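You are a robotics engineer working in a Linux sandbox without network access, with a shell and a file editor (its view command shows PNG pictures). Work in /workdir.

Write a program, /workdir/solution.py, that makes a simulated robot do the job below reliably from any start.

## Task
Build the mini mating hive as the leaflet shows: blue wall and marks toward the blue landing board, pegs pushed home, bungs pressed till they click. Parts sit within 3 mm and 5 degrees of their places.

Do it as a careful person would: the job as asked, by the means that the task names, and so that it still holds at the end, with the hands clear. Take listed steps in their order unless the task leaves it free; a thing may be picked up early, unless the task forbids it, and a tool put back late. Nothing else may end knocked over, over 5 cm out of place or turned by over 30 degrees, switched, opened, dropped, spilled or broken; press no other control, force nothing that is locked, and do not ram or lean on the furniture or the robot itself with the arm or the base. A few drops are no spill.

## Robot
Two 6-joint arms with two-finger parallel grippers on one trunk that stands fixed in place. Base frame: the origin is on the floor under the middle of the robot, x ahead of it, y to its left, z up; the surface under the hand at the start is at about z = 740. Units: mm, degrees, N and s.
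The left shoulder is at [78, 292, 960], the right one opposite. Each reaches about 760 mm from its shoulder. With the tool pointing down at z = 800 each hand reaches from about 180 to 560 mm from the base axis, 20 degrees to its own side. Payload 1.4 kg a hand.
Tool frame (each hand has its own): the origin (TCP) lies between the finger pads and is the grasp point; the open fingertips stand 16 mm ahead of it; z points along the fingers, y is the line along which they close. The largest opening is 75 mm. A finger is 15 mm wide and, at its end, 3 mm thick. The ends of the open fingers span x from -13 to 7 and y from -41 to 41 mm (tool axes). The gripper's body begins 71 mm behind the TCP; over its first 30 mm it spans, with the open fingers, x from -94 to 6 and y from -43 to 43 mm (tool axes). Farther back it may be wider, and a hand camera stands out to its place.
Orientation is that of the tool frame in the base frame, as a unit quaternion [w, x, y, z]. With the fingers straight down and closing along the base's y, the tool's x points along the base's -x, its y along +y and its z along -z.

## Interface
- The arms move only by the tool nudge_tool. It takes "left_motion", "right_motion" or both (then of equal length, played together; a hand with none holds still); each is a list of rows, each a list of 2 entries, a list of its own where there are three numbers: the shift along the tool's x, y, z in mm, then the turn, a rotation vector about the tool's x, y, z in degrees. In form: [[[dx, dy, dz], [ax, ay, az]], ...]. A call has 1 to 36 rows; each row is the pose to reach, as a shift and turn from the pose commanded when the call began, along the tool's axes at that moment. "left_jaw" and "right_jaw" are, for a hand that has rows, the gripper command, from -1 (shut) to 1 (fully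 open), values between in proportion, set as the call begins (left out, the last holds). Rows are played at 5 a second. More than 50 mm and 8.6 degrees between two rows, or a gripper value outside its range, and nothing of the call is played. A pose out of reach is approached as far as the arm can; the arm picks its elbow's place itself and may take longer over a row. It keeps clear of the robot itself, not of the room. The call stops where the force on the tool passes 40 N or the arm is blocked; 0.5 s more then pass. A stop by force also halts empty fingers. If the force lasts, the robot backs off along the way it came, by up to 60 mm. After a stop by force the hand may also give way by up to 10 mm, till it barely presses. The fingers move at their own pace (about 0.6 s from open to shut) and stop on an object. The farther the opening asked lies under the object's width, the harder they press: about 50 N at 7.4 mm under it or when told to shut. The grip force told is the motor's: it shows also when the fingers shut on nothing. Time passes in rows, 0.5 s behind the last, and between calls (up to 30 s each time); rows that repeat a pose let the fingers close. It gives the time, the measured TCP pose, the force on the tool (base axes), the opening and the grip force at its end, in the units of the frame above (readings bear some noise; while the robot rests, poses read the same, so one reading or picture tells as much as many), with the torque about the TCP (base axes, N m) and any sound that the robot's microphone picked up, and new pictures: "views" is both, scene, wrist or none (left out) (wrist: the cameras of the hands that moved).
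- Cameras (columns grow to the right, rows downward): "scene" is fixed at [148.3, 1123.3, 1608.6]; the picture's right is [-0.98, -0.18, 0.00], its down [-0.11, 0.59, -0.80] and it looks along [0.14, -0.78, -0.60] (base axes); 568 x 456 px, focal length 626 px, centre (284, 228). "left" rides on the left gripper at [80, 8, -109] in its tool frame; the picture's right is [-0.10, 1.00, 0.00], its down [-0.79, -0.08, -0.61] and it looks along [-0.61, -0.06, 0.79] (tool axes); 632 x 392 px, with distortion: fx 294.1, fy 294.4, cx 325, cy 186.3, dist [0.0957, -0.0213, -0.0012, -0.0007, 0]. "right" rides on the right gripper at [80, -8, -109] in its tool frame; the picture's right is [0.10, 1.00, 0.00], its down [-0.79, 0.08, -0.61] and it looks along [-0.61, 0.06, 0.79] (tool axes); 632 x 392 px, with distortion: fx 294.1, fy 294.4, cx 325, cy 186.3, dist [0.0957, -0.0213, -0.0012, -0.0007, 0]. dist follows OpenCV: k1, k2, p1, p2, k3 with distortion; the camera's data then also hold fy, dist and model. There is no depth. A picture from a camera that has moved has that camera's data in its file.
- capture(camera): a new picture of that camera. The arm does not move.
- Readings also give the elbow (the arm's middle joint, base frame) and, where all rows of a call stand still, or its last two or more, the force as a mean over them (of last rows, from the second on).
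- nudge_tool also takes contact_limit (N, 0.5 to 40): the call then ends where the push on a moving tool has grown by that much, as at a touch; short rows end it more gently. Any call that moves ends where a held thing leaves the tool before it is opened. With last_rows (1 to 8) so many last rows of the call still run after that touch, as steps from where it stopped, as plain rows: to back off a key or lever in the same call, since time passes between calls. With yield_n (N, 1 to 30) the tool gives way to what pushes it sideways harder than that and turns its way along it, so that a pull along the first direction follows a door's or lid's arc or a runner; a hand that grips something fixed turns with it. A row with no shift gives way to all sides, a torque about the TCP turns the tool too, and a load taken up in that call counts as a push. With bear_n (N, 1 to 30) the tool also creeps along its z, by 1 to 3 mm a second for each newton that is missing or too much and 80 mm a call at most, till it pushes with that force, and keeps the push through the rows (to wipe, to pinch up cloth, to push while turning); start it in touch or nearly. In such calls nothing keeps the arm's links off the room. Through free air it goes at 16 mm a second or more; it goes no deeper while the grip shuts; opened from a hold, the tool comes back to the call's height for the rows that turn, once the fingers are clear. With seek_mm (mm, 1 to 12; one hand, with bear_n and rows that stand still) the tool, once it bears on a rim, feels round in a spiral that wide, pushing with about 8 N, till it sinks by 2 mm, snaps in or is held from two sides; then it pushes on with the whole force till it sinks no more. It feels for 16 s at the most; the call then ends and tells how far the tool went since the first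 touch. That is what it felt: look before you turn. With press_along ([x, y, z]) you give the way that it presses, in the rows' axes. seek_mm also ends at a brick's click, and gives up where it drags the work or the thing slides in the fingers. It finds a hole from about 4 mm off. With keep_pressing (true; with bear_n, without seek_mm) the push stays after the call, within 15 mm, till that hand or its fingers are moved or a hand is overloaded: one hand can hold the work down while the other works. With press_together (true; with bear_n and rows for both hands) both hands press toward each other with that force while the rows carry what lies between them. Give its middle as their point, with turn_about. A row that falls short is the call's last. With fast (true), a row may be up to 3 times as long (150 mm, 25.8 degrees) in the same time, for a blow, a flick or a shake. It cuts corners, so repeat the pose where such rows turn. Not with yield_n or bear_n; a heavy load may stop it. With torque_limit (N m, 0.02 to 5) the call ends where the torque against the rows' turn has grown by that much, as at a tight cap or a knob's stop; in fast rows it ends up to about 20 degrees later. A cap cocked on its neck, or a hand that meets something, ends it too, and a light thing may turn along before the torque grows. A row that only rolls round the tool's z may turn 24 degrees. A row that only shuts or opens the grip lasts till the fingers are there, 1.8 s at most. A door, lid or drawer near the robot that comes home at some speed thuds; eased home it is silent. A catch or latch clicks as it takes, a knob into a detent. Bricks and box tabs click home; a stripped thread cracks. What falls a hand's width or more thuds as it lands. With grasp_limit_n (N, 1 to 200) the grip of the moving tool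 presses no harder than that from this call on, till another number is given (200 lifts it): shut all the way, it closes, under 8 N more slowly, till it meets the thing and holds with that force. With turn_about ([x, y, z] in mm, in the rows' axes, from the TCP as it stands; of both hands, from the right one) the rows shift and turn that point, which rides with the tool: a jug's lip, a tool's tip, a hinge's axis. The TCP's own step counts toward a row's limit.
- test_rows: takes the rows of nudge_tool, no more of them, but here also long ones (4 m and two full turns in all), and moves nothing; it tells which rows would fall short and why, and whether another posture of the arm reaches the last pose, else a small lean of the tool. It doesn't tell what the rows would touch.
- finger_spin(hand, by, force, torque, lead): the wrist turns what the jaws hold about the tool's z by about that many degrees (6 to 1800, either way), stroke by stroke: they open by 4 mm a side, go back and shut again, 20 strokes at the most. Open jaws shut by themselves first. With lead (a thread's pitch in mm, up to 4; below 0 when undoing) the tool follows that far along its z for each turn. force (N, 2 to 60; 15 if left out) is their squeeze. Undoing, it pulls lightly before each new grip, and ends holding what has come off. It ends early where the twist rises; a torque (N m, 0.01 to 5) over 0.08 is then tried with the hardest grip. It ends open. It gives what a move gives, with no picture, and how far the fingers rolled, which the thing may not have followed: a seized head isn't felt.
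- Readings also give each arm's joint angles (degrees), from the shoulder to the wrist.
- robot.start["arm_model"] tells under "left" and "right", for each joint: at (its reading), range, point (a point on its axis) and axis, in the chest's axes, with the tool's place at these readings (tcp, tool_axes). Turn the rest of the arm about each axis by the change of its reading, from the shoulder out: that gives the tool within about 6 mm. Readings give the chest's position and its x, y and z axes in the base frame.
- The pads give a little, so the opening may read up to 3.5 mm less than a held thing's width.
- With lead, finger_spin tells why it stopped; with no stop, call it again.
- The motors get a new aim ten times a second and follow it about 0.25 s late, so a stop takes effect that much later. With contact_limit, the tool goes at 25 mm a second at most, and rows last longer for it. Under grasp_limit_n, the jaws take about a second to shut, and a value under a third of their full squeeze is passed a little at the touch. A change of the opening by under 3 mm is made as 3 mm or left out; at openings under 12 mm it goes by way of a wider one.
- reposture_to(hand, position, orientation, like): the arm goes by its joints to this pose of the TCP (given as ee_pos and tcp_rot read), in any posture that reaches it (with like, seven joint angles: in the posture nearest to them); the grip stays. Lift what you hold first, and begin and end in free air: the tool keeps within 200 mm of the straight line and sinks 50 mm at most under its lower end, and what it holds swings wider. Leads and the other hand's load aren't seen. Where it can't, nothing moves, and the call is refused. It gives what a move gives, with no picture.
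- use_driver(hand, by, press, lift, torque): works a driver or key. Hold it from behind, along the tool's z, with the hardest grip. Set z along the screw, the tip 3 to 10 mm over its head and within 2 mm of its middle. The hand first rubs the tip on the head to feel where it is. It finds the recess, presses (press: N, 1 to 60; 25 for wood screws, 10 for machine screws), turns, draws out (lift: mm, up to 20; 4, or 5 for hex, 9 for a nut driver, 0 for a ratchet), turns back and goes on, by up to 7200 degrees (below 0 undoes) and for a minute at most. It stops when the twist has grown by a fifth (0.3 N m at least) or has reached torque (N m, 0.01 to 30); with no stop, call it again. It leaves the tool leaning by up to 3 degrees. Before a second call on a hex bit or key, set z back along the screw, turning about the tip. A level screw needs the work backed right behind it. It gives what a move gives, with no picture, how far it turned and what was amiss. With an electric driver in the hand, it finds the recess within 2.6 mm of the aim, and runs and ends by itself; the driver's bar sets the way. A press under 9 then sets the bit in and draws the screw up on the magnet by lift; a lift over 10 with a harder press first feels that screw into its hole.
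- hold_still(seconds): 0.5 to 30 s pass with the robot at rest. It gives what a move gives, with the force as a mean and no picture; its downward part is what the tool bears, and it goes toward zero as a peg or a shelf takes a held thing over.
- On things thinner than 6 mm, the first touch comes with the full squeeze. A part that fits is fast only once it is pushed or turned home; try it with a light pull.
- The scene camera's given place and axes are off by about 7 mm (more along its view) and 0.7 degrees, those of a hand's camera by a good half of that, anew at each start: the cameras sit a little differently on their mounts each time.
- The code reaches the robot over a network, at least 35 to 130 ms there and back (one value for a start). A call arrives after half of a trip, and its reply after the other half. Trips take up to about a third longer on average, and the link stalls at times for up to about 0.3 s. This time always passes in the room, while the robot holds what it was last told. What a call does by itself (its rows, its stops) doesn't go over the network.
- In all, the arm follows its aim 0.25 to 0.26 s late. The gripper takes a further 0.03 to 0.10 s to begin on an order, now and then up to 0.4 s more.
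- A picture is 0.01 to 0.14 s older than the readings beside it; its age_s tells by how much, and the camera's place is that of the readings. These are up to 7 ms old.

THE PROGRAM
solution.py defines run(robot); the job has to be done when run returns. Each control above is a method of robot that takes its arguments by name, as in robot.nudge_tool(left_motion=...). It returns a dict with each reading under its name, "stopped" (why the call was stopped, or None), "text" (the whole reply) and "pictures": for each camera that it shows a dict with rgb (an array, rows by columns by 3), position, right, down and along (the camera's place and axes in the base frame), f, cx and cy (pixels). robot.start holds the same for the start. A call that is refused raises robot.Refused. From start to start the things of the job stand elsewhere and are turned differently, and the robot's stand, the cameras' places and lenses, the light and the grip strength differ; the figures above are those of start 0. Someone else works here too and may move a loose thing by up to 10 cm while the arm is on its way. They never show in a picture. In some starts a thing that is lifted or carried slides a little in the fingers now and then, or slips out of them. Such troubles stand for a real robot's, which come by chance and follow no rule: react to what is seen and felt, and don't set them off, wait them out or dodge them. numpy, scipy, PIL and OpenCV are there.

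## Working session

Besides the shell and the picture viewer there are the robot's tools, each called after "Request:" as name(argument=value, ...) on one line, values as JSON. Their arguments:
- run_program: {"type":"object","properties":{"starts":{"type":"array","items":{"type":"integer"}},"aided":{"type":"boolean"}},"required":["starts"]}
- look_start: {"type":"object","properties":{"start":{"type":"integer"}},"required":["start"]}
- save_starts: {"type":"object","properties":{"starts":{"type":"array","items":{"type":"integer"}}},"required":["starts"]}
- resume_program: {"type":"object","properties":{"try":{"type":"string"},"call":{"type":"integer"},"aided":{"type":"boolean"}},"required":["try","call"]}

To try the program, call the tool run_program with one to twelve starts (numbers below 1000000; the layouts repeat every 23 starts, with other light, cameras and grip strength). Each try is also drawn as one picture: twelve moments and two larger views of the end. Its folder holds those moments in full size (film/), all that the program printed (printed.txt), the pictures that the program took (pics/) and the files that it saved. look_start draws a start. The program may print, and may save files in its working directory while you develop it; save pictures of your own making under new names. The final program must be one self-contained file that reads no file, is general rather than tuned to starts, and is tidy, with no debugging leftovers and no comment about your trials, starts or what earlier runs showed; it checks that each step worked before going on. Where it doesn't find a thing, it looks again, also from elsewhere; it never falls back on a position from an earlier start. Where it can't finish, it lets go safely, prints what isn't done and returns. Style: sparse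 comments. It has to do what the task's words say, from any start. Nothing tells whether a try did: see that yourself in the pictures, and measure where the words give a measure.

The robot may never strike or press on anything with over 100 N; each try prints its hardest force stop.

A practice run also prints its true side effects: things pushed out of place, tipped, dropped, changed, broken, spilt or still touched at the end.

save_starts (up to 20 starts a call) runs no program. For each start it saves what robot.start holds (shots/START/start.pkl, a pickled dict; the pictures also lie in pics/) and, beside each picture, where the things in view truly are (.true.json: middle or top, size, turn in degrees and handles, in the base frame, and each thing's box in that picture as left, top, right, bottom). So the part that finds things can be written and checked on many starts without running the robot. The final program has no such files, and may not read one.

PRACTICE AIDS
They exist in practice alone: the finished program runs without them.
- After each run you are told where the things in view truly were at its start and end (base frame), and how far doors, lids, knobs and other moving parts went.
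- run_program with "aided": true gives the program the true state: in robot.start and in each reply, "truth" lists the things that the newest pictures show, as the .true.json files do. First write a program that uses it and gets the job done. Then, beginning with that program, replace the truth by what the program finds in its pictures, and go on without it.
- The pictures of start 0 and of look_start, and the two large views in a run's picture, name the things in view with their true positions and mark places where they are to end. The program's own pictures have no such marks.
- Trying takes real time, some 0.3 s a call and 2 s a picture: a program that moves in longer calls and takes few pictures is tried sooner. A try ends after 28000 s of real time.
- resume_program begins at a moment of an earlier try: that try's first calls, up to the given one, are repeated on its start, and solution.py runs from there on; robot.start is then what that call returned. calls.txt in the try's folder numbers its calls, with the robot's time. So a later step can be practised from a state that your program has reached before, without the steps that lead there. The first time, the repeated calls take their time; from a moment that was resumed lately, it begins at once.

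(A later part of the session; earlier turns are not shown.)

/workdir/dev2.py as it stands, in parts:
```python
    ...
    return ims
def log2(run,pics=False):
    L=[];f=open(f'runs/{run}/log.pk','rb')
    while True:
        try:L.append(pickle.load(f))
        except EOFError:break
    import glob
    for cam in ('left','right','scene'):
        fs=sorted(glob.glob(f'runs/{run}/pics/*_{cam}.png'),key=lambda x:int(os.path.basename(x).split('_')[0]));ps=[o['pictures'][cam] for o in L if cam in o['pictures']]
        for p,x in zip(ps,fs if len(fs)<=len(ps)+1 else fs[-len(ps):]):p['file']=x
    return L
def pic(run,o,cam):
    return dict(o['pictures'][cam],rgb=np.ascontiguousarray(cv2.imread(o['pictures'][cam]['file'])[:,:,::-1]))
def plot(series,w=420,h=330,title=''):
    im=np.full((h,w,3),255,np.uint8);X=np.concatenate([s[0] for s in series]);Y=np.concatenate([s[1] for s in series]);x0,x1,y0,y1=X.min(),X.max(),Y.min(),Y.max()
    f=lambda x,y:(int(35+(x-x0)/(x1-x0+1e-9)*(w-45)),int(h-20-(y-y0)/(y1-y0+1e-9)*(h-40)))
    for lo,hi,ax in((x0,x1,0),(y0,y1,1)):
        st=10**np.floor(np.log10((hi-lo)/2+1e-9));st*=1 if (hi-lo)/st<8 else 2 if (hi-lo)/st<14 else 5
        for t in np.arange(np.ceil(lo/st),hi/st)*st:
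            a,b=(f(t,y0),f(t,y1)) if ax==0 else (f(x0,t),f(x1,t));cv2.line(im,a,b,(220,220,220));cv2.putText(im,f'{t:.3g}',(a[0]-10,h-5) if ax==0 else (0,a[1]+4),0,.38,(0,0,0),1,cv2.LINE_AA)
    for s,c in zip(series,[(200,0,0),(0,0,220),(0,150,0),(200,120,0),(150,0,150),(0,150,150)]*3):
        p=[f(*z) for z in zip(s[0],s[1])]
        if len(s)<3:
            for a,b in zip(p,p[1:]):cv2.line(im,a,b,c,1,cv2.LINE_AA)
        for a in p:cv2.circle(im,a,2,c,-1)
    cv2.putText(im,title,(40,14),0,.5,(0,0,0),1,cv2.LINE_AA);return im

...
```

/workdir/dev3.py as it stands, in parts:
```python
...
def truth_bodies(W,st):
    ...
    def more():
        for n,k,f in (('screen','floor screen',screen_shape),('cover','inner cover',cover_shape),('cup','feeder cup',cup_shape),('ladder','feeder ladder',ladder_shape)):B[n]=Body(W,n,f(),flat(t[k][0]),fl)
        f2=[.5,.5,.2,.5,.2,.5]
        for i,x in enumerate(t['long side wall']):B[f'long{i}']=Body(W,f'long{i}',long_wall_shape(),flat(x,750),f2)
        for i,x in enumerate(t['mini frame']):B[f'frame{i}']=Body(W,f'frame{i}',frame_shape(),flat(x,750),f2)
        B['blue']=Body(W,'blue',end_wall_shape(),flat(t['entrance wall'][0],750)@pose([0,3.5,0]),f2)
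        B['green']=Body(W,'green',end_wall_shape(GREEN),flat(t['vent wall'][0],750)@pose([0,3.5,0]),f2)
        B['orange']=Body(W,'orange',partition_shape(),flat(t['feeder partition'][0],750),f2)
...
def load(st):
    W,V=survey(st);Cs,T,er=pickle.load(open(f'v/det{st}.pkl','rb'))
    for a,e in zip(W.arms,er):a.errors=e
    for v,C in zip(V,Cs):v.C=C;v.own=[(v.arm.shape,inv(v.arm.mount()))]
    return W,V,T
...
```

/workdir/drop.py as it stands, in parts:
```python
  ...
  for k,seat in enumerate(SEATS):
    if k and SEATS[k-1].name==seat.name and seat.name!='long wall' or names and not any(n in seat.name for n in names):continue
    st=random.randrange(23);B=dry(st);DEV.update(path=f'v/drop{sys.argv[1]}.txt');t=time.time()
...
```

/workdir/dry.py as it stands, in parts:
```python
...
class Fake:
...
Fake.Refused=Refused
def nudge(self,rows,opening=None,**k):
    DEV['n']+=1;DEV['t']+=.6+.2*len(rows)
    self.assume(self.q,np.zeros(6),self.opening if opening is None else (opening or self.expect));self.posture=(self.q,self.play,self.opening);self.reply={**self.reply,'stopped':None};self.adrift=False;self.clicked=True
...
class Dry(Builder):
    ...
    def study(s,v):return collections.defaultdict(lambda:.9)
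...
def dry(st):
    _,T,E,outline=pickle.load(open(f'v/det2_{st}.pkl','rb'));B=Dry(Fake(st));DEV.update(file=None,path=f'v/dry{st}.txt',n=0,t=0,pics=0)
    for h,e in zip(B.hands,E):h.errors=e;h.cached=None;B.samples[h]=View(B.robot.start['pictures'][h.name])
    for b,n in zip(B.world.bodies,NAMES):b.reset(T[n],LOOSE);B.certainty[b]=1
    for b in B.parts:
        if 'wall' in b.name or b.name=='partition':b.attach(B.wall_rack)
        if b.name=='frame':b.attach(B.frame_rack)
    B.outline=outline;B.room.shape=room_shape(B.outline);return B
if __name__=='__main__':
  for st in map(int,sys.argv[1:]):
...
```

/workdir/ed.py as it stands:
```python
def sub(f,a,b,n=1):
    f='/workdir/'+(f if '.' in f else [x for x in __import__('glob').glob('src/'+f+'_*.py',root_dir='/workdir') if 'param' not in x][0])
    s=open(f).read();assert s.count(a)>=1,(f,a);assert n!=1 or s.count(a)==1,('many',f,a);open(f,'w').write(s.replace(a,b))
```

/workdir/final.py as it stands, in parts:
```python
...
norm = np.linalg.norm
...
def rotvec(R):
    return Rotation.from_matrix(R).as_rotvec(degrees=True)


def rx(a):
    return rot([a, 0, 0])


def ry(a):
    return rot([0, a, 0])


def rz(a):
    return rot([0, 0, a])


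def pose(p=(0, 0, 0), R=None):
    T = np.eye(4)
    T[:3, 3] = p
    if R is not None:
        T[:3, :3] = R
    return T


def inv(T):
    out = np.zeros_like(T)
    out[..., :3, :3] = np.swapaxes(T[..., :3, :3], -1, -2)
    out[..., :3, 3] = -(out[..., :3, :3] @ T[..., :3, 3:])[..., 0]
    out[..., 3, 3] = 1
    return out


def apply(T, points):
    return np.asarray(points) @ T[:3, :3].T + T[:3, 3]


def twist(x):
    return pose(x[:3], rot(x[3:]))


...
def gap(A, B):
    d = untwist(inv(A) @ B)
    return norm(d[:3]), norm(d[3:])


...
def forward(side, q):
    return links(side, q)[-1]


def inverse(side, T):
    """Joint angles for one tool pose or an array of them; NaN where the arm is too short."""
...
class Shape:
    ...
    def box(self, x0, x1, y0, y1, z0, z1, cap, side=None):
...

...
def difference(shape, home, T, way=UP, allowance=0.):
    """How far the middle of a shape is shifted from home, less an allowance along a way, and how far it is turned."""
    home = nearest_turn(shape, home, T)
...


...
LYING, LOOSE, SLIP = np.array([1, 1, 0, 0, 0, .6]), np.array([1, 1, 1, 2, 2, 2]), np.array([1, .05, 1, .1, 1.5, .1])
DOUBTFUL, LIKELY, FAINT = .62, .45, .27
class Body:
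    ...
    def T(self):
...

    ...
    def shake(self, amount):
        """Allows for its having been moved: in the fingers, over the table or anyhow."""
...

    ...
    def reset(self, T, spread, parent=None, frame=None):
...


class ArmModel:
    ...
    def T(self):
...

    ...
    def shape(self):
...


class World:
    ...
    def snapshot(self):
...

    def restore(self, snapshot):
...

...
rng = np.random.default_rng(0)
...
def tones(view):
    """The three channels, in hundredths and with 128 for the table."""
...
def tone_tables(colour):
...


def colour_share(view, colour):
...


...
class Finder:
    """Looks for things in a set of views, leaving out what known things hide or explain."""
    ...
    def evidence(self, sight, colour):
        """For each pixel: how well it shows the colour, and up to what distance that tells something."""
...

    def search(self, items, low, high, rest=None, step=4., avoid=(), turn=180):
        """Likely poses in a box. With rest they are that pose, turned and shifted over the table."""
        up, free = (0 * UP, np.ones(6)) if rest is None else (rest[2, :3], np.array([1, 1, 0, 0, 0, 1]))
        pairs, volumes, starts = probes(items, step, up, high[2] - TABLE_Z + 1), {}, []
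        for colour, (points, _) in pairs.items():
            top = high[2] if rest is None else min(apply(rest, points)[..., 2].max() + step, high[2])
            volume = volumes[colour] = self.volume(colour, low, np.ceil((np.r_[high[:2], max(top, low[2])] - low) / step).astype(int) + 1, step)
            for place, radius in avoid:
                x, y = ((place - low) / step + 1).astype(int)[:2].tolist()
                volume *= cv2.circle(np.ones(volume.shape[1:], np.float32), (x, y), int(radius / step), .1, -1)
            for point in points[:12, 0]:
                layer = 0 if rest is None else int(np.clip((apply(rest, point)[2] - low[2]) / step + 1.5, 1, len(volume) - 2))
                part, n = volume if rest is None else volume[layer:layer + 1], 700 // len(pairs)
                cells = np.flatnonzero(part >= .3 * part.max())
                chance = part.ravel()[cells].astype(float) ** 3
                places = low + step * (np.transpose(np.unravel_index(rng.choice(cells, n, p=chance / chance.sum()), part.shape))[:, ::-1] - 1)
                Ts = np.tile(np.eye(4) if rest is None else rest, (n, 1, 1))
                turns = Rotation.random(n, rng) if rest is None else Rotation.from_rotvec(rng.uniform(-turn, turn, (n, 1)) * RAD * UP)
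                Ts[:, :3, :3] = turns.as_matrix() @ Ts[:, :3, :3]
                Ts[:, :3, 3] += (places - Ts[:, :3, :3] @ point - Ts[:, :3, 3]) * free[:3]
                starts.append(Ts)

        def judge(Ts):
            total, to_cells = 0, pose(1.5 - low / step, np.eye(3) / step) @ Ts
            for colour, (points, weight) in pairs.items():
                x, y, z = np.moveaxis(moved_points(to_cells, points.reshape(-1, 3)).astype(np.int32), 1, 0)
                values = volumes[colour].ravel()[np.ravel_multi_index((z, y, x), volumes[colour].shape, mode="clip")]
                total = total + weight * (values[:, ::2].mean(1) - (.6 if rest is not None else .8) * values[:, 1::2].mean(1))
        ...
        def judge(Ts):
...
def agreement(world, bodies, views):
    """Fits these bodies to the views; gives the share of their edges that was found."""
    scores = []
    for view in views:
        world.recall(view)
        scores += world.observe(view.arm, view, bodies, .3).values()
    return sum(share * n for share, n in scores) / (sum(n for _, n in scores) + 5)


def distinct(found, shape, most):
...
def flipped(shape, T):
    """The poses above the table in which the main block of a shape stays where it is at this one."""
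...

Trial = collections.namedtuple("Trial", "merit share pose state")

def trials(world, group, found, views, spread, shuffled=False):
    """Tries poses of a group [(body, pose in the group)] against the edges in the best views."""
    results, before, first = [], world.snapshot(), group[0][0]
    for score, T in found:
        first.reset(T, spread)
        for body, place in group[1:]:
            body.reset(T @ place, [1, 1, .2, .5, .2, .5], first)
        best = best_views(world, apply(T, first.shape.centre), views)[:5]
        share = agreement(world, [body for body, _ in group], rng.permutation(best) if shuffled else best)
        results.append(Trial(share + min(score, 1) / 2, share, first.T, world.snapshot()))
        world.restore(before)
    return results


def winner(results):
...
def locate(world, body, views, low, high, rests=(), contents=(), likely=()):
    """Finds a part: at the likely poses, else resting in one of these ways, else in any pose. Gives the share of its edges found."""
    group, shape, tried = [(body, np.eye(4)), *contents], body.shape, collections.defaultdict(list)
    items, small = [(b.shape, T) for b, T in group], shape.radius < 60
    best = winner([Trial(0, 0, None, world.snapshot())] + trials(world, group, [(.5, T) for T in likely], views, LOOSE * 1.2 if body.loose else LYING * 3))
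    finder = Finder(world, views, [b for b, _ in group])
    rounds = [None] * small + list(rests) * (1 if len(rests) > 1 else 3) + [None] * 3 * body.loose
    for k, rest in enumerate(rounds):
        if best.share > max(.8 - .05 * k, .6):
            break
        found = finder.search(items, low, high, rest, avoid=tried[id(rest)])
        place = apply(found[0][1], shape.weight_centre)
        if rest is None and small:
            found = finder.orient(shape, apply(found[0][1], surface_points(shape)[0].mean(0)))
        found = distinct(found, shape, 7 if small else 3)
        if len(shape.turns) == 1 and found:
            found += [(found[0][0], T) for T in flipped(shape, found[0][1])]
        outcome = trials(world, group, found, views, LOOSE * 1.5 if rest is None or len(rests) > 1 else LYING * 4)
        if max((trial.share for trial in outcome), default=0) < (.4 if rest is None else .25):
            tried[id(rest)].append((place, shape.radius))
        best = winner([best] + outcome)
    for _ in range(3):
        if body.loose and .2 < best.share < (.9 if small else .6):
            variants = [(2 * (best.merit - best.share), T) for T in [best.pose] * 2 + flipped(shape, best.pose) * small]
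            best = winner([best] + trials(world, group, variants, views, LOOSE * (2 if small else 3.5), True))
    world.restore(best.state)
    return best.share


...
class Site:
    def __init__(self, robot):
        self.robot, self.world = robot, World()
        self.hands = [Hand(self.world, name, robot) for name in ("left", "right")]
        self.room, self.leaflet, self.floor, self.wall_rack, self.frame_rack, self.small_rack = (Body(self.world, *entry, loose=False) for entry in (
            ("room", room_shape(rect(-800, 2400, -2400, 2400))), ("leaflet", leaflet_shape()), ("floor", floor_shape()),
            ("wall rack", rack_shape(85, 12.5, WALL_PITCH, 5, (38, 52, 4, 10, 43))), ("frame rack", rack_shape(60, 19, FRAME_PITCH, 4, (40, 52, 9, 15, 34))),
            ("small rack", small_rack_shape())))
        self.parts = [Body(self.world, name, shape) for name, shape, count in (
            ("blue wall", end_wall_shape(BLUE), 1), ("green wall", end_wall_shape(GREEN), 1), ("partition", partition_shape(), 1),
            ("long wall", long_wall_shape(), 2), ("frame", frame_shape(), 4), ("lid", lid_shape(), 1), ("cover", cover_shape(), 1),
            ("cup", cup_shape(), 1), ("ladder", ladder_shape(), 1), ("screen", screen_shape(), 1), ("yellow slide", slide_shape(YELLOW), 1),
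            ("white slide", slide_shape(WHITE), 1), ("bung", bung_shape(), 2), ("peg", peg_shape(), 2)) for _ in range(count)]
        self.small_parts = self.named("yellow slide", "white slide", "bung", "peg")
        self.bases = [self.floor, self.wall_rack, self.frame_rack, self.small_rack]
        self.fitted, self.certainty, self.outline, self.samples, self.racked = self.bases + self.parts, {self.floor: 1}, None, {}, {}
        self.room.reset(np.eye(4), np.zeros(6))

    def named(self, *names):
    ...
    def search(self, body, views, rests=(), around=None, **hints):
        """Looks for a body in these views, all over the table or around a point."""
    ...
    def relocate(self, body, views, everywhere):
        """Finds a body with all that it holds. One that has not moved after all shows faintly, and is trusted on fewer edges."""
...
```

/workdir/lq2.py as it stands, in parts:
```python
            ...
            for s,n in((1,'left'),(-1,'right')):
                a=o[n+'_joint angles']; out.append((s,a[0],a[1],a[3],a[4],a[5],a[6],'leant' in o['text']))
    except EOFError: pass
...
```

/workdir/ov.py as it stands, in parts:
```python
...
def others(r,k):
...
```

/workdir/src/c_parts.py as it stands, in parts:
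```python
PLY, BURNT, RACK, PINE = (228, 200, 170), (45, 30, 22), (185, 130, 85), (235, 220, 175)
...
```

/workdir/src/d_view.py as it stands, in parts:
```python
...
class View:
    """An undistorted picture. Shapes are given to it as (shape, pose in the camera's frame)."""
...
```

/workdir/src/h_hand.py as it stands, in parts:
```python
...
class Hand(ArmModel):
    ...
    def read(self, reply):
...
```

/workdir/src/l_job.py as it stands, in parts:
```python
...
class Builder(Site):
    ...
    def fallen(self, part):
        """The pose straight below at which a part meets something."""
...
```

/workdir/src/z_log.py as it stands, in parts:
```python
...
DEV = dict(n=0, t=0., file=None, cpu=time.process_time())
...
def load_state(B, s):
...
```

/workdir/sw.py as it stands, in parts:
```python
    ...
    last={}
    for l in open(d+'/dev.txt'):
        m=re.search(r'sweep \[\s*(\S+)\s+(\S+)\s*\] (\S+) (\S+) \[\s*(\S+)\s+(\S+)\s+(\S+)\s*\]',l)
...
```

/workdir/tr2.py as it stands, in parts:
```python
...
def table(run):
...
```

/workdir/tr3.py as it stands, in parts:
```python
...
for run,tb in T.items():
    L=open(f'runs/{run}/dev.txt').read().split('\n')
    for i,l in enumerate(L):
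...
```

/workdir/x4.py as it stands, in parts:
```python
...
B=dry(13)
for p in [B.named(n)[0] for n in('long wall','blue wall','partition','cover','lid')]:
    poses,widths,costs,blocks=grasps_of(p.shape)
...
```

```bash
cd /workdir && cat > refind.py <<'E'
# refind.py RUN:call ... (or 'all'): replays the search after a drop on the saved pictures
exec(open('dry.py').read().split("def nudge")[0])
import re
exec('def log2'+open('dev2.py').read().split('def log2')[1].split('def plot')[0]) if 'log2' not in globals() else None
TN={'long wall':'long side','blue wall':'entrance wall','green wall':'vent wall','partition':'partition','screen':'screen','cup':'cup','ladder':'ladder','frame':'mini frame','yellow slide':'entrance slide','white slide':'vent slide','cover':'cover','lid':'hive lid','peg':'peg','bung':'bung'}
def events():
    for d in sorted(glob.glob('runs/027_start*')):
        for l in open(d+'/dev.txt'):
            if ' DROPPED' in l: yield d[5:],int(l.split()[0])
def replay(run,n,rounds=1):
    L=log2(run); lines=[(int(l.split()[0]),l.split(None,2)[2].strip()) for l in open(f'runs/{run}/dev.txt') if l.split() and l.split()[0].isdigit()]
    name=next(t for k,t in lines if k==n and t.startswith('DROPPED'))[8:]
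    cp=max(int(f.split('cp')[-1][:-3]) for f in glob.glob(f'runs/{run}/cp*.pk') if int(f.split('cp')[-1][:-3])<=n)
    f=Fake(int(run.split('start')[1])%23);f.start=L[cp];B=Builder(f);DEV.update(file=None,path='v/refind%d.txt'%os.getpid(),n=0,t=0)
    load_state(B,pickle.load(open(f'runs/{run}/cp{cp}.pk','rb')))
    part=min((p for p in B.named(name) if p not in B.seated),key=lambda p:norm(p.T[:2,3]))
    mv=[t for k,t in lines if k<=n and t.startswith(('move','pick'))][-1]; hand=B.hands[' right ' in mv]
    local=twist(np.array([t for k,t in lines if k<=n and t.startswith('in hand')][-1].split('[')[1][:-1].split(),float))
    ends=[k for k,t in lines if k>n and t.startswith('see')][:rounds]; V=[]
    for o in L[cp+1:ends[-1]+1]:
        for a in B.hands:
            r=o['kw'].get(a.name+'_motion')
            if r:a.command=inverse(a.side,forward(a.side,a.command)@twist(np.r_[r[-1][0],r[-1][1]]))
            if not abs(a.command-np.delete(o[a.name+'_joint angles'],2)).max()<5: a.command=np.delete(o[a.name+'_joint angles'],2)
            a.read(o)
        if o['n']==n: part.reset(hand.T@local,LOOSE); part.reset(B.fallen(part),LOOSE)
        for a in B.hands:
            if a.name in o['pictures'] and o['n']>n: V.append(View(pic(run,o,a.name),a,[h.posture for h in B.hands]))
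    tr=[t for o in L[n+1:ends[-1]+1] for t in o.get('truth',[]) if TN[name] in t['name']]
    return B,part,V,tr
def verdict(part,tr):
    v=part.shape.vertices; c=apply(part.T,(v.min(0)+v.max(0))/2)
    if not tr: return 'no truth'
    t=min(tr,key=lambda t:norm(t['centre']-c))
    return f"off {norm(t['centre']-c):.0f} yaw {np.degrees(np.arctan2(part.T[1,0],part.T[0,0])):.0f}/{t['yaw']:.0f} tilt {np.degrees(np.arccos(np.clip(part.T[2,2],-1,1))):.0f}/{t.get('tilt',0)}"
if __name__=='__main__':
    ev=list(events()); a=sys.argv[1:]
    ev=ev[int(a[0][3:])::2] if a[0].startswith('all') else [(x.split(':')[0],int(x.split(':')[1])) for x in a]
    for run,n in ev:
        t=time.time();B,part,V,tr=replay(run,n); part.shake(3); B.study(V); last=part.T
        ok=B.relocate(part,V,False)
        print(run,n,part.name,len(V),ok,round(B.certainty[part],2),verdict(part,tr),'| from last',np.round(difference(part.shape,last,part.T)),round(time.time()-t),'s',flush=True)
E
grep -n "def log2" -A12 dev2.py dev3.py | head -50; (timeout 280 python3 refind.py all0 > v/r0.txt 2>&1 & timeout 280 python3 refind.py all1 > v/r1.txt 2>&1; wait); sort v/r0.txt v/r1.txt | cut -c1-170
```

```text
dev2.py:82:def log2(run,pics=False):
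dev2.py-83-    L=[];f=open(f'runs/{run}/log.pk','rb')
dev2.py-84-    while True:
dev2.py-85-        try:L.append(pickle.load(f))
dev2.py-86-        except EOFError:break
dev2.py-87-    import glob
dev2.py-88-    for cam in ('left','right','scene'):
dev2.py-89-        fs=sorted(glob.glob(f'runs/{run}/pics/*_{cam}.png'),key=lambda x:int(os.path.basename(x).split('_')[0]));ps=[o['pictures'][cam] for o in L if cam in o['pictures']]
dev2.py-90-        for p,x in zip(ps,fs if len(fs)<=len(ps)+1 else fs[-len(ps):]):p['file']=x
dev2.py-91-    return L
dev2.py-92-def pic(run,o,cam):
dev2.py-93-    return dict(o['pictures'][cam],rgb=np.ascontiguousarray(cv2.imread(o['pictures'][cam]['file'])[:,:,::-1]))
dev2.py-94-def plot(series,w=420,h=330,title=''):
027_start23 288 ladder 4 True 0.75 off 5 yaw 43/44 tilt 95/96 | from last [130. 121.] 10 s
027_start23 522 cover 4 True 0.9 off 4 yaw -95/-95 tilt 0/0 | from last [30. 16.] 5 s
027_start23 743 bung 4 True 0.61 no truth | from last [34.  8.] 12 s
027_start25 321 cup 4 True 0.73 off 5 yaw 16/16 tilt 90/90 | from last [157. 115.] 4 s
027_start27 71 screen 4 True 0.85 off 3 yaw -50/130 tilt 0/0 | from last [22. 24.] 11 s
027_start27 794 bung 4 False 0.3 no truth | from last [0. 0.] 18 s
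027_start28 102 long wall 4 True 0.59 off 216 yaw 179/-98 tilt 84/0 | from last [248. 117.] 16 s
027_start32 244 blue wall 4 False 0.32 off 41 yaw -103/-98 tilt 1/21 | from last [0. 0.] 15 s
027_start32 475 ladder 4 False 0.13 off 279 yaw 11/-91 tilt 4/96 | from last [0. 0.] 8 s
027_start32 673 frame 4 False 0.21 off 189 yaw 56/178 tilt 5/0 | from last [0. 0.] 8 s
027_start32 819 yellow slide 4 True 0.91 off 3 yaw -11/-12 tilt 79/79 | from last [45. 37.] 3 s
027_start32 89 bung 4 True 0.79 no truth | from last [61. 87.] 6 s
027_start33 560 lid 4 False 0.3 no truth | from last [0. 0.] 17 s
027_start33 617 peg 4 False 0.26 no truth | from last [0. 0.] 12 s
027_start33 714 peg 4 True 0.85 no truth | from last [26. 96.] 10 s
027_start36 403 frame 4 False 0.23 off 48 yaw -114/-86 tilt 11/83 | from last [0. 0.] 13 s
027_start36 854 cover 4 False 0.16 off 16 yaw -86/-88 tilt 5/21 | from last [0. 0.] 16 s
027_start36 976 peg 4 True 0.84 no truth | from last [57. 20.] 6 s
027_start41 211 green wall 4 False 0.15 off 33 yaw -62/-62 tilt 10/6 | from last [0. 0.] 16 s
027_start44 516 frame 4 True 0.69 off 10 yaw 155/157 tilt 179/180 | from last [204. 172.] 11 s
027_start61 148 long wall 4 True 0.72 off 7 yaw -79/-78 tilt 0/2 | from last [ 42. 166.] 4 s
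027_start61 297 cup 4 True 0.84 off 2 yaw -70/110 tilt 90/90 | from last [70. 87.] 3 s
027_start61 757 bung 4 True 0.78 no truth | from last [ 37. 101.] 11 s
```

```bash
cd /workdir && cat > e1.py <<'E'
from ed import sub
sub('f','''    def search(self, items, low, high, rest=None, step=4., avoid=(), turn=180):
        """Likely poses in a box. With rest they are that pose, turned and shifted over the table."""''','''    def search(self, items, low, high, rest=None, step=4., avoid=(), turn=180, like=None):
        """Likely poses in a box. With rest they are that pose, turned and shifted over the table; with like, they are turned roughly like that one."""''')
sub('f','''                Ts[:, :3, :3] = turns.as_matrix() @ Ts[:, :3, :3]
''','''                Ts[:, :3, :3] = turns.as_matrix() @ Ts[:, :3, :3] if like is None else Rotation.from_rotvec(rng.normal(0, .3, (n, 3))).as_matrix() @ like[:3, :3]
''')
sub('f','''    """Fits these bodies to the views; gives the share of their edges that was found."""''','''    """Fits these bodies to the views; gives the share of their edges that was found, and by how many these outweigh the others."""''')
sub('f','''    return sum(share * n for share, n in scores) / (sum(n for _, n in scores) + 5)
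''','''    found, shown = sum(share * n for share, n in scores), sum(n for _, n in scores)
    return found / (shown + 5), found - LIKELY * shown


def is_impostor(world, body):
    """Whether the middle of a body lies within another of its colour, whose edges it would borrow."""
    middle = apply(body.T, body.shape.blocks[0, :3])
    return any((abs(apply(inv(b.T), middle) - b.shape.blocks[:, :3]) < b.shape.blocks[:, 3:] + 1.5).all(1).any()
               for b in world.bodies if b.known and b.loose and body.loose and b is not body and b.shape.faces[0][2] == body.shape.faces[0][2])
''')
sub('f','"merit share pose state"','"merit share support pose state"')
sub('f','''        share = agreement(world, [body for body, _ in group], rng.permutation(best) if shuffled else best)
        results.append(Trial(share + min(score, 1) / 2, share, first.T, world.snapshot()))
''','''        share, support = agreement(world, [body for body, _ in group], rng.permutation(best) if shuffled else best)
        if not is_impostor(world, first):
            results.append(Trial(share + min(score, 1) / 2, share, support, first.T, world.snapshot()))
''')
sub('f','[Trial(0, 0, None, world.snapshot())]','[Trial(0, 0, 0, None, world.snapshot())]')
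sub('f','''    rounds = [None] * small + list(rests) * (1 if len(rests) > 1 else 3) + [None] * 3 * body.loose
    for k, rest in enumerate(rounds):
''','''    anyhow, tipped = [(None, None)] * body.loose, [(None, T) for T in likely[:1] if body.loose and not small]
    rounds = anyhow * small + [(rest, None) for rest in rests] * (1 if len(rests) > 1 else 3) + (tipped + anyhow) * 3
    for k, (rest, like) in enumerate(rounds):
''')
sub('f','avoid=tried[id(rest)])','avoid=tried[id(rest), id(like)], like=like)')
sub('f','tried[id(rest)].append','tried[id(rest), id(like)].append')
sub('f','''    world.restore(best.state)
    return best.share''','''    if tipped and best.share > LIKELY and gap(likely[0], best.pose)[0] > 3:
        twins = trials(world, group, [(0, T) for T in flipped(shape, best.pose)], views, LOOSE)
        best = max([best._replace(support=best.support + 8)] + twins, key=lambda trial: trial.support)
    world.restore(best.state)
    return best.share''')
E
python3 e1.py; grep -n "agreement\|winner(" src/*.py | cut -c1-200; (timeout 400 python3 refind.py all0 > v/r0.txt 2>&1 & timeout 400 python3 refind.py all1 > v/r1.txt 2>&1; wait); sort v/r0.txt v/r1.txt | cut -c1-170
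```

```text
src/f_find.py:231:def agreement(world, bodies, views):
src/f_find.py:276:        share, support = agreement(world, [body for body, _ in group], rng.permutation(best) if shuffled else best)
src/f_find.py:283:def winner(results):
src/f_find.py:291:    best = winner([Trial(0, 0, 0, None, world.snapshot())] + trials(world, group, [(.5, T) for T in likely], views, LOOSE * 1.2 if body.loose else LYING * 3))
src/f_find.py:308:        best = winner([best] + outcome)
src/f_find.py:312:            best = winner([best] + trials(world, group, variants, views, LOOSE * (2 if small else 3.5), True))
src/i_site.py:210:        world.restore(winner(trials(world, [(self.leaflet, np.eye(4))], distinct(found, self.leaflet.shape, 4), views, LYING * 3)).state)
027_start23 288 ladder 4 True 0.78 off 5 yaw 43/44 tilt 95/96 | from last [130. 121.] 14 s
027_start23 522 cover 4 True 0.9 off 4 yaw -95/-95 tilt 0/0 | from last [30. 16.] 5 s
027_start23 743 bung 4 False 0.06 no truth | from last [0. 0.] 7 s
027_start25 321 cup 4 True 0.73 off 5 yaw 16/16 tilt 90/90 | from last [157. 115.] 4 s
027_start27 71 screen 4 True 0.86 off 3 yaw -50/130 tilt 0/0 | from last [23. 24.] 13 s
027_start27 794 bung 4 False 0.3 no truth | from last [0. 0.] 19 s
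027_start28 102 long wall 4 False 0.14 off 31 yaw -89/-98 tilt 7/28 | from last [0. 0.] 19 s
027_start32 244 blue wall 4 True 0.88 off 6 yaw -97/-98 tilt 21/21 | from last [41. 22.] 10 s
027_start32 475 ladder 4 False 0.13 off 279 yaw 11/-91 tilt 4/96 | from last [0. 0.] 12 s
027_start32 673 frame 4 True 0.86 off 3 yaw 7/7 tilt 88/88 | from last [202. 104.] 10 s
027_start32 819 yellow slide 4 True 0.93 off 3 yaw -11/-12 tilt 79/79 | from last [44. 37.] 3 s
027_start32 89 bung 4 True 0.79 no truth | from last [61. 87.] 6 s
027_start33 560 lid 4 True 0.94 no truth | from last [115.  13.] 10 s
027_start33 617 peg 4 False 0.07 no truth | from last [0. 0.] 9 s
027_start33 714 peg 4 True 0.83 no truth | from last [26. 96.] 9 s
027_start36 403 frame 4 True 0.83 off 3 yaw 95/-86 tilt 83/83 | from last [46. 73.] 14 s
027_start36 854 cover 4 False 0.16 off 16 yaw -86/-88 tilt 5/21 | from last [0. 0.] 23 s
027_start36 976 peg 4 True 0.81 no truth | from last [57. 20.] 8 s
027_start41 211 green wall 4 True 0.84 off 4 yaw -62/-62 tilt 6/6 | from last [32. 10.] 10 s
027_start44 516 frame 4 True 0.81 off 7 yaw -23/157 tilt 180/180 | from last [205. 172.] 6 s
027_start61 148 long wall 4 True 0.72 off 7 yaw -79/-78 tilt 0/2 | from last [ 42. 166.] 5 s
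027_start61 297 cup 4 True 0.81 off 3 yaw -70/110 tilt 91/90 | from last [69. 88.] 3 s
027_start61 757 bung 4 True 0.76 no truth | from last [ 37. 101.] 11 s
```

```bash
cd /workdir && rm -f v/a.png; python3 pv.py 027_start28 104:r 106:l 108:l 110:r
```

```text
(no output)
```

View /workdir/v/a.png

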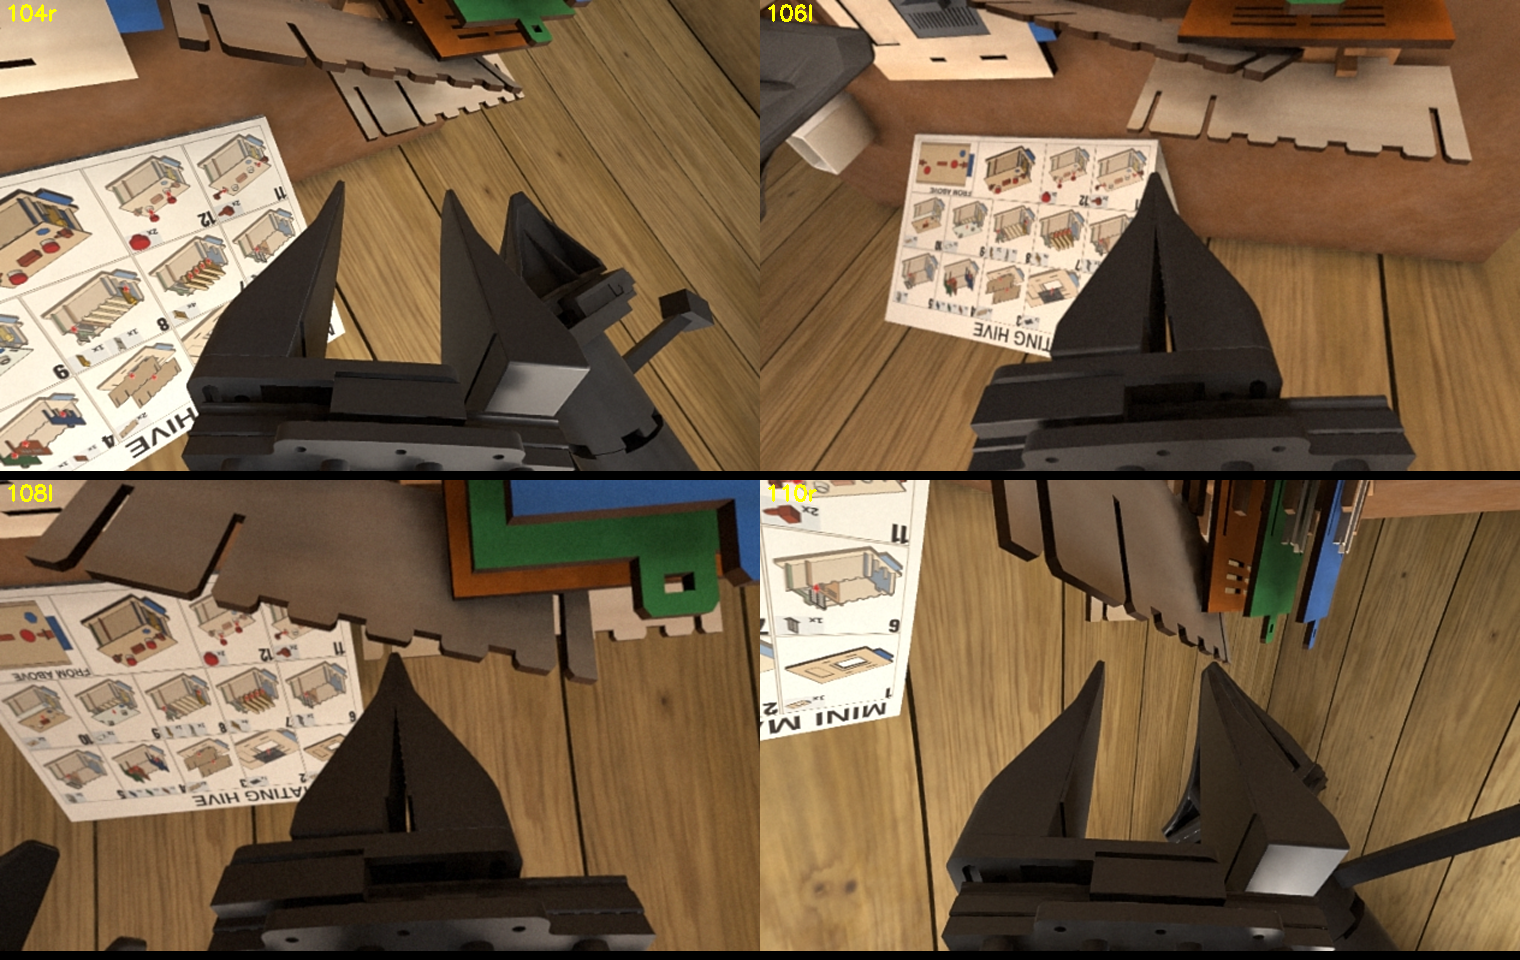

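```bash
cd /workdir && cat > e1.py <<'E'
from ed import sub
sub('f','''def colour_share(view, colour):
    (red, blue, light), (hues, lights) = tones(view), tone_tables(colour)
    return hues[blue, red] * cv2.LUT(light, lights)''','''def colour_share(view, colour, shade=0):
    (red, blue, light), (hues, lights) = tones(view), tone_tables(colour)
    return hues[blue, red] * cv2.LUT(light, np.maximum(lights, np.r_[lights[shade:], lights[:shade] * 0]))''')
sub('f','def evidence(self, sight, colour):','def evidence(self, sight, colour, shade=0):')
sub('f','cv2.merge([colour_share(view, colour), np.where','cv2.merge([colour_share(view, colour, shade), np.where')
sub('f','def volume(self, colour, low, size, step):\n        """How consistently each cell of a box shows the colour."""','def volume(self, colour, low, size, step, shade=0):\n        """How consistently each cell of a box shows the colour, or a darker shade of it."""')
sub('f','sight[0], sight[1], self.evidence(sight, colour)','sight[0], sight[1], self.evidence(sight, colour, shade)')
sub('f','''            volume = volumes[colour] = self.volume(colour, low, np.ceil((np.r_[high[:2], max(top, low[2])] - low) / step).astype(int) + 1, step)''','''            size = np.ceil((np.r_[high[:2], max(top, low[2])] - low) / step).astype(int) + 1
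            volume = volumes[colour] = self.volume(colour, low, size, step, 0 if like is None else 75)''')
E
python3 e1.py; cat > rf2.py <<'E'
exec(open('refind.py').read().split("if __name__")[0])
for x in sys.argv[1:]:
    run,n,r=x.split(':'); n=int(n)
    for rep in range(2):
        t=time.time();B,part,V,tr=replay(run,n,int(r)); part.shake(3); B.study(V); last=part.T
        ok=B.relocate(part,V,r=='2')
        print(run,n,part.name,len(V),ok,round(B.certainty[part],2),verdict(part,tr),'| from last',np.round(difference(part.shape,last,part.T)),round(time.time()-t),'s',flush=True)
E
(timeout 400 python3 rf2.py 027_start28:102:1 027_start28:102:2 027_start41:211:1 > v/r0.txt 2>&1 & timeout 400 python3 rf2.py 027_start36:854:1 027_start32:244:1 027_start33:560:1 027_start36:403:1 027_start32:673:1 > v/r1.txt 2>&1; wait); sort v/r0.txt v/r1.txt | cut -c1-170
```

```text
027_start28 102 long wall 24 False 0.13 off 31 yaw -91/-98 tilt 8/28 | from last [0. 0.] 31 s
027_start28 102 long wall 24 False 0.13 off 31 yaw -91/-98 tilt 8/28 | from last [0. 0.] 32 s
027_start28 102 long wall 4 False 0.14 off 31 yaw -89/-98 tilt 7/28 | from last [0. 0.] 22 s
027_start28 102 long wall 4 True 0.55 off 214 yaw -1/-98 tilt 84/0 | from last [247. 121.] 20 s
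027_start32 244 blue wall 4 True 0.88 off 6 yaw -97/-98 tilt 21/21 | from last [41. 22.] 11 s
027_start32 244 blue wall 4 True 0.89 off 7 yaw -97/-98 tilt 21/21 | from last [41. 22.] 10 s
027_start32 673 frame 4 False 0.21 off 189 yaw 56/178 tilt 5/0 | from last [0. 0.] 10 s
027_start32 673 frame 4 False 0.23 off 189 yaw 56/178 tilt 5/0 | from last [0. 0.] 11 s
027_start33 560 lid 4 True 0.94 no truth | from last [115.  13.] 11 s
027_start33 560 lid 4 True 0.95 no truth | from last [115.  13.] 11 s
027_start36 403 frame 4 False 0.32 off 48 yaw -114/-86 tilt 11/83 | from last [0. 0.] 16 s
027_start36 403 frame 4 True 0.51 off 9 yaw -86/-86 tilt 98/83 | from last [ 42. 117.] 16 s
027_start36 854 cover 4 True 0.81 off 2 yaw -88/-88 tilt 21/21 | from last [17. 20.] 12 s
027_start36 854 cover 4 True 0.81 off 3 yaw -88/-88 tilt 20/21 | from last [17. 20.] 12 s
027_start41 211 green wall 4 True 0.84 off 4 yaw -62/-62 tilt 6/6 | from last [32. 10.] 10 s
027_start41 211 green wall 4 True 0.84 off 4 yaw -62/-62 tilt 6/6 | from last [32. 10.] 9 s
```

```bash
cd /workdir && cat > rf3.py <<'E'
exec(open('refind.py').read().split("if __name__")[0])
B,part,V,tr=replay('027_start28',102,1); part.shake(3); B.study(V); last=part.T
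v=part.shape.vertices; mid=(v.min(0)+v.max(0))/2; res=[]
for a in (24,-24):
  for b in (15,-15):
    T=pose([494,261,812],rz(-98)@rx(a)@ry(b))@pose(-mid)
    res+=trials(B.world,[(part,np.eye(4))],[(0,T)],V,LOOSE*4); print(a,b,res[-1].share)
T=winner(res).pose; print(T[:3,3],rotvec(T[:3,:3]),difference(part.shape,last,T))
F=Finder(B.world,V,[part]); around=apply(last,part.shape.centre); low=np.r_[around[:2]-240,741]; high=np.r_[around[:2]+240,950]
ev=evolve
def spy(Ts,judge,*a):
    print('true score',judge(T[None]), 'start best',judge(Ts).max()); return ev(Ts,judge,*a)
evolve=spy
for k in range(3):
    f=F.search([(part.shape,np.eye(4))],low,high,like=last); print([(round(s,2),np.round(difference(part.shape,T,X)).tolist()) for s,X in distinct(f,part.shape,4)])
ims=[np.hstack([v.rgb,np.repeat((colour_share(v,PLY,75)*255).astype(np.uint8)[...,None],3,2)]) for v in V]
cv2.imwrite('v/a.png',np.vstack([np.hstack(ims[:2]),np.hstack(ims[2:])])[:,:,::-1][::1,::1])
E
rm -f v/a.png; python3 rf3.py
```

```text
24 15 0.8576358930112166
24 -15 0.14703196347031963
-24 15 0.10914454277286136
-24 -15 0.16080937167199147
[515.95 272.17 760.77] [ 30.51  -7.74 -98.56] (np.float64(32.99248699685778), np.float64(23.167083114090445))
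true score [0.06] start best 0.09158098
[(np.float32(0.12), [179.0, 57.0]), (np.float32(0.12), [148.0, 39.0]), (np.float32(0.11), [49.0, 36.0]), (np.float32(0.11), [100.0, 27.0])]
true score [0.06] start best 0.11071729
[(np.float32(0.15), [109.0, 49.0]), (np.float32(0.14), [61.0, 44.0]), (np.float32(0.14), [133.0, 52.0]), (np.float32(0.14), [29.0, 29.0])]
true score [0.05] start best 0.09385188
[(np.float32(0.12), [97.0, 15.0]), (np.float32(0.12), [129.0, 47.0]), (np.float32(0.12), [90.0, 33.0]), (np.float32(0.12), [67.0, 52.0])]
```

View /workdir/v/a.png

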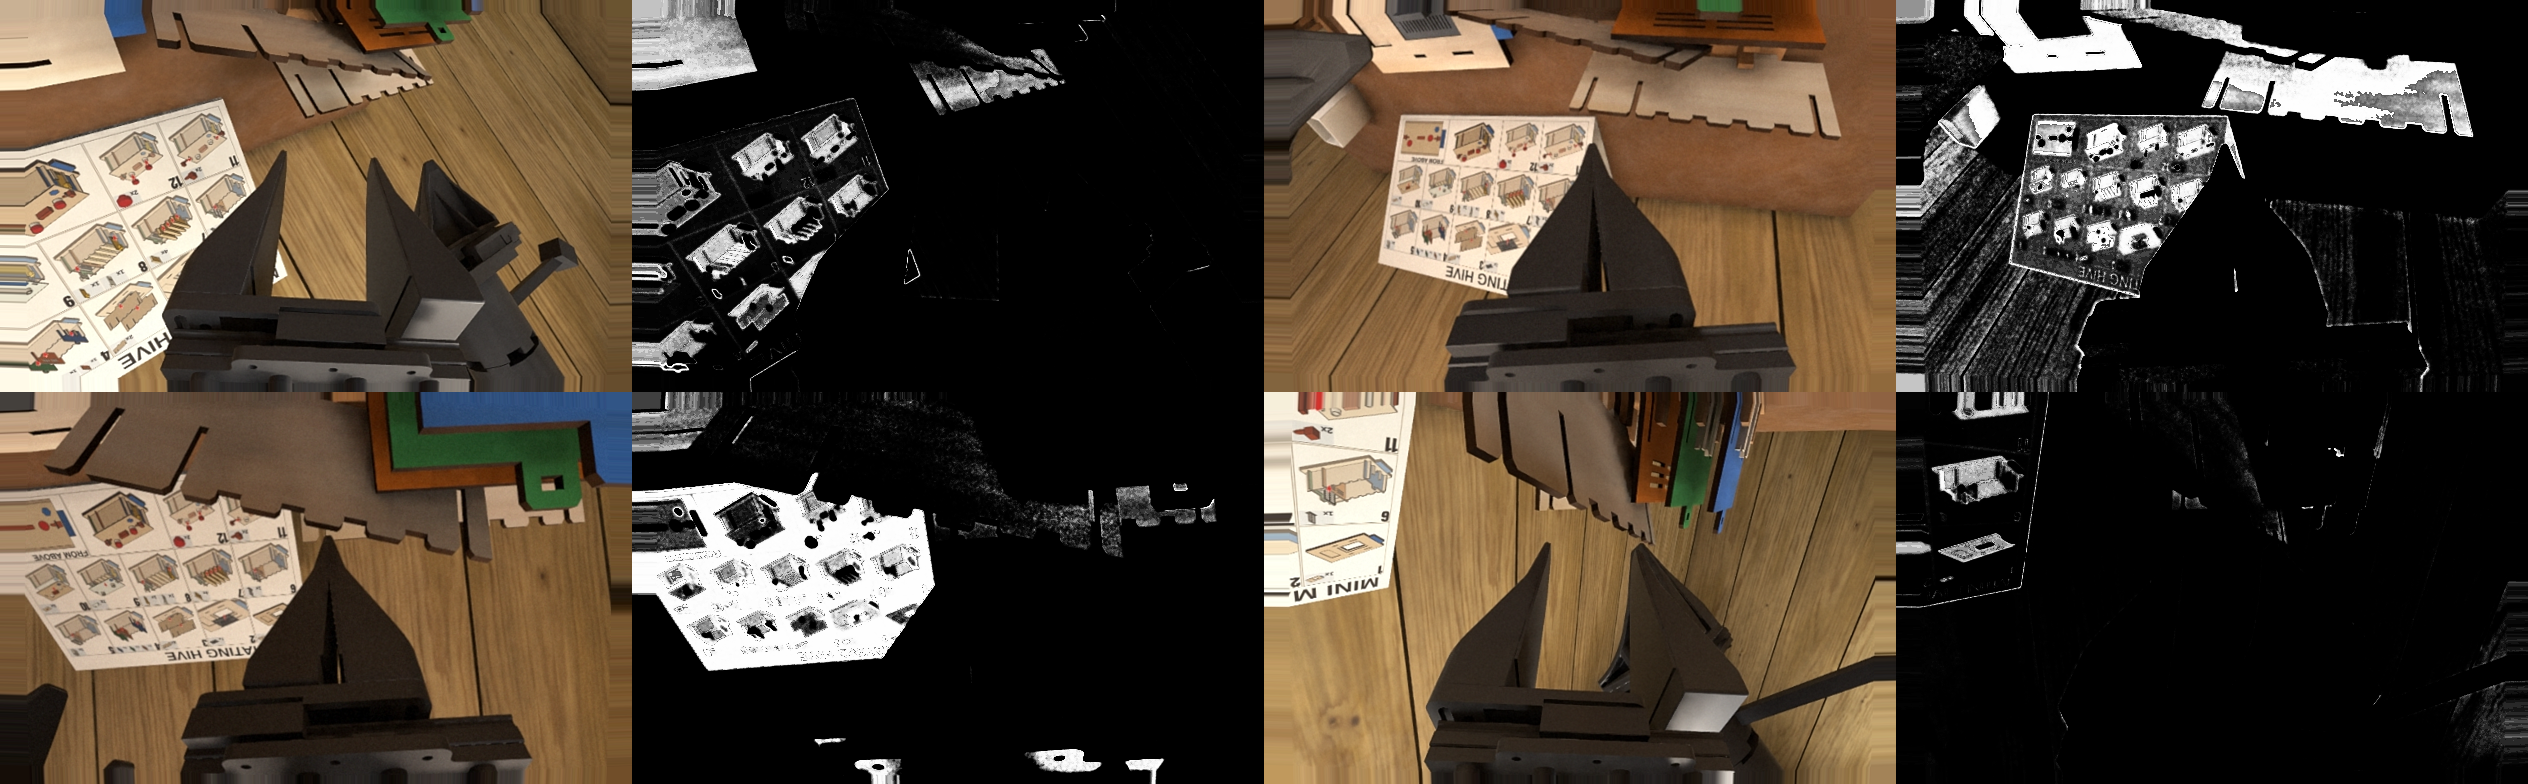

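```bash
cd /workdir && python3 tr.py 027_start32 470 640 ladder 2>&1 | cut -c1-160 | head -30; grep -E "search|shove|pick" runs/027_start32/dev.txt | awk '$1>470 && $1<640' | cut -c1-150; rm -f v/a.png; python3 pv.py 027_start32 540:l 540:r 551:l 551:r
```

```text
470 ladder [505.   -3.9] z19..118 yaw30 t0
471 ladder [257.5  61.5] z181..285 yaw13 t4
472 ladder [ 292.  -181.5] z-6..63 yaw4 t99
473 ladder [ 307. -181.] z-10..30 yaw1 t96
557 ladder [ 327.2 -158.2] z-10..30 yaw-1 t96
569 ladder [ 366.8 -173.9] z-10..30 yaw0 t96
583 ladder [ 326.2 -157.3] z-10..30 yaw-1 t96
595 ladder [ 361.8 -174. ] z-10..30 yaw-1 t96
608 ladder [ 332.1 -184.1] z-10..30 yaw21 t96
609 ladder [ 330.2 -186.2] z-10..30 yaw22 t96
622 ladder [ 328.6 -168.2] z-10..30 yaw22 t96
634 ladder [ 321.7 -144.4] z-10..30 yaw19 t96
 484  1119   search ladder 0.4 True [ 287. -242.  755.] [ 75. -74. -63.]
 525  1208   search ladder 0.61 False [ 160. -262.  755.] [76. 72. 67.]
 525  1208   shove ladder left False [50. -1.] inf
 533  1250   search ladder 0.6 True [ 156. -261.  756.] [73. 74. 66.]
 542  1288   search ladder 0.56 True [ 157. -261.  755.] [73. 74. 66.]
 542  1288   shove ladder left False [50. -0.] inf
 552  1324   search ladder 0.6 True [ 157. -262.  755.] [73. 74. 66.]
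 552  1324   shove ladder right True [ 45. -21.] 7.7
 566  1374   search ladder 0.7 True [ 181. -281.  754.] [74. 72. 64.]
 566  1374   shove ladder right True [-27. -42.] 10.1
 580  1425   search ladder 0.66 True [ 162. -322.  754.] [76. 72. 66.]
 580  1425   shove ladder right True [26. 43.] 7.8
 592  1464   search ladder 0.64 True [ 180. -281.  754.] [76. 71. 66.]
 592  1464   shove ladder right True [-21. -45.] 11.1
 605  1505   search ladder 0.62 True [ 164. -317.  755.] [-72.  76. -68.]
 605  1505   shove ladder right False [ 2. 50.] 6.1
 619  1548   search ladder 0.61 True [ 154. -303.  756.] [-84.  57. -53.]
 619  1548   shove ladder right True [50. -1.] 7.8
 631  1594   search ladder 0.72 True [ 173. -300.  755.] [62. 90. 80.]
 631  1594   shove ladder right True [49. 11.] 8.8
 636  1612  pick frame right seat 2.4 lean 0,0 w 18.0 [-40.   0.  79.   0. 150.  -0.]
```

```bash
cd /workdir && python3 - <<'E'
from ed import sub
sub('l','- [350, 200]) / 25 -','- [350, 200]) / 12 -')
E
(timeout 500 python3 det2.py 0 2 4 6 8 10 15 17 > v/r0.txt 2>&1 & timeout 500 python3 det2.py 1 3 5 7 9 14 19 21 > v/r1.txt 2>&1; wait); cat v/r0.txt v/r1.txt | cut -c1-170
```

```text
0 70 frame_rack:76(6/1) small_rack:74(4/1) frame0:100(6/1) frame1:100(6/1) frame2:100(6/1) frame3:100(7/1) cover:92(7/1) cup:70(8/0) ladder:73(8/0) bung1:85(5/2) peg0:85(
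2 61 floor:100(4/0) wall_rack:88(7/0) frame_rack:81(3/180) blue:100(7/0) green:100(7/0) orange:100(7/0) long0:100(7/0) long1:100(7/0) lid:90(6/0) ladder:70(4/0) screen:95
4 53 frame_rack:81(5/1) small_rack:63(5/1) frame0:100(4/1) frame1:100(5/1) frame2:100(5/1) frame3:100(5/1) lid:89(5/1) cover:90(6/1) cup:84(7/1) ladder:80(7/0) screen:91(
6 53 floor:100(6/0) wall_rack:76(6/0) frame_rack:75(5/180) small_rack:73(6/0) blue:100(6/0) green:100(6/0) orange:100(6/0) long0:100(6/0) long1:100(6/0) frame0:100(5/0) f
8 66 small_rack:68 ladder:65 bung0:81(2/9)
10 70 wall_rack:78(4/0) frame_rack:79(2/180) small_rack:58 blue:100(4/0) green:100(4/0) orange:100(4/0) long0:100(4/0) long1:100(4/0) lid:92(5/0) yellow:90(4/0)
15 70 ladder:68 white:87(2/8)
1 50 floor:100(8/1) wall_rack:81(11/1) frame_rack:79(5/1) small_rack:72(7/1) blue:100(11/1) green:100(11/1) orange:100(11/1) long0:100(11/1) long1:100(11/1) frame0:100(5/
3 58
5 52 wall_rack:82(5/0) small_rack:65(4/0) blue:100(6/0) green:100(5/0) orange:100(5/0) long0:100(5/0) long1:100(5/0) lid:89(6/0) screen:96(5/0) yellow:90(5/1) white:91(4/
7 65 cup:62 ladder:56
9 59 wall_rack:76(4/0) small_rack:80(4/0) blue:100(5/0) green:100(5/0) orange:100(5/0) long0:100(4/0) long1:100(4/0) lid:92(5/0) screen:95(4/0) peg0:86(4/1)
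14 62 floor:100(6/0) wall_rack:74(6/0) frame_rack:84(6/180) small_rack:80(5/0) blue:100(6/0) green:100(6/0) orange:100(6/0) long0:100(6/0) long1:100(6/0) frame0:100(6/0) 
19 66 floor:100(6/0) wall_rack:80(6/0) frame_rack:84(7/0) small_rack:75(6/0) blue:100(6/0) green:100(6/0) orange:100(6/0) long0:100(6/0) long1:100(6/0) frame0:100(7/0) fr
21 54 floor:100(9/0) wall_rack:86(9/0) frame_rack:86(9/0) small_rack:71(10/0) blue:100(10/0) green:100(10/0) orange:100(9/0) long0:100(9/0) long1:100(9/0) frame0:100(8/0)
```

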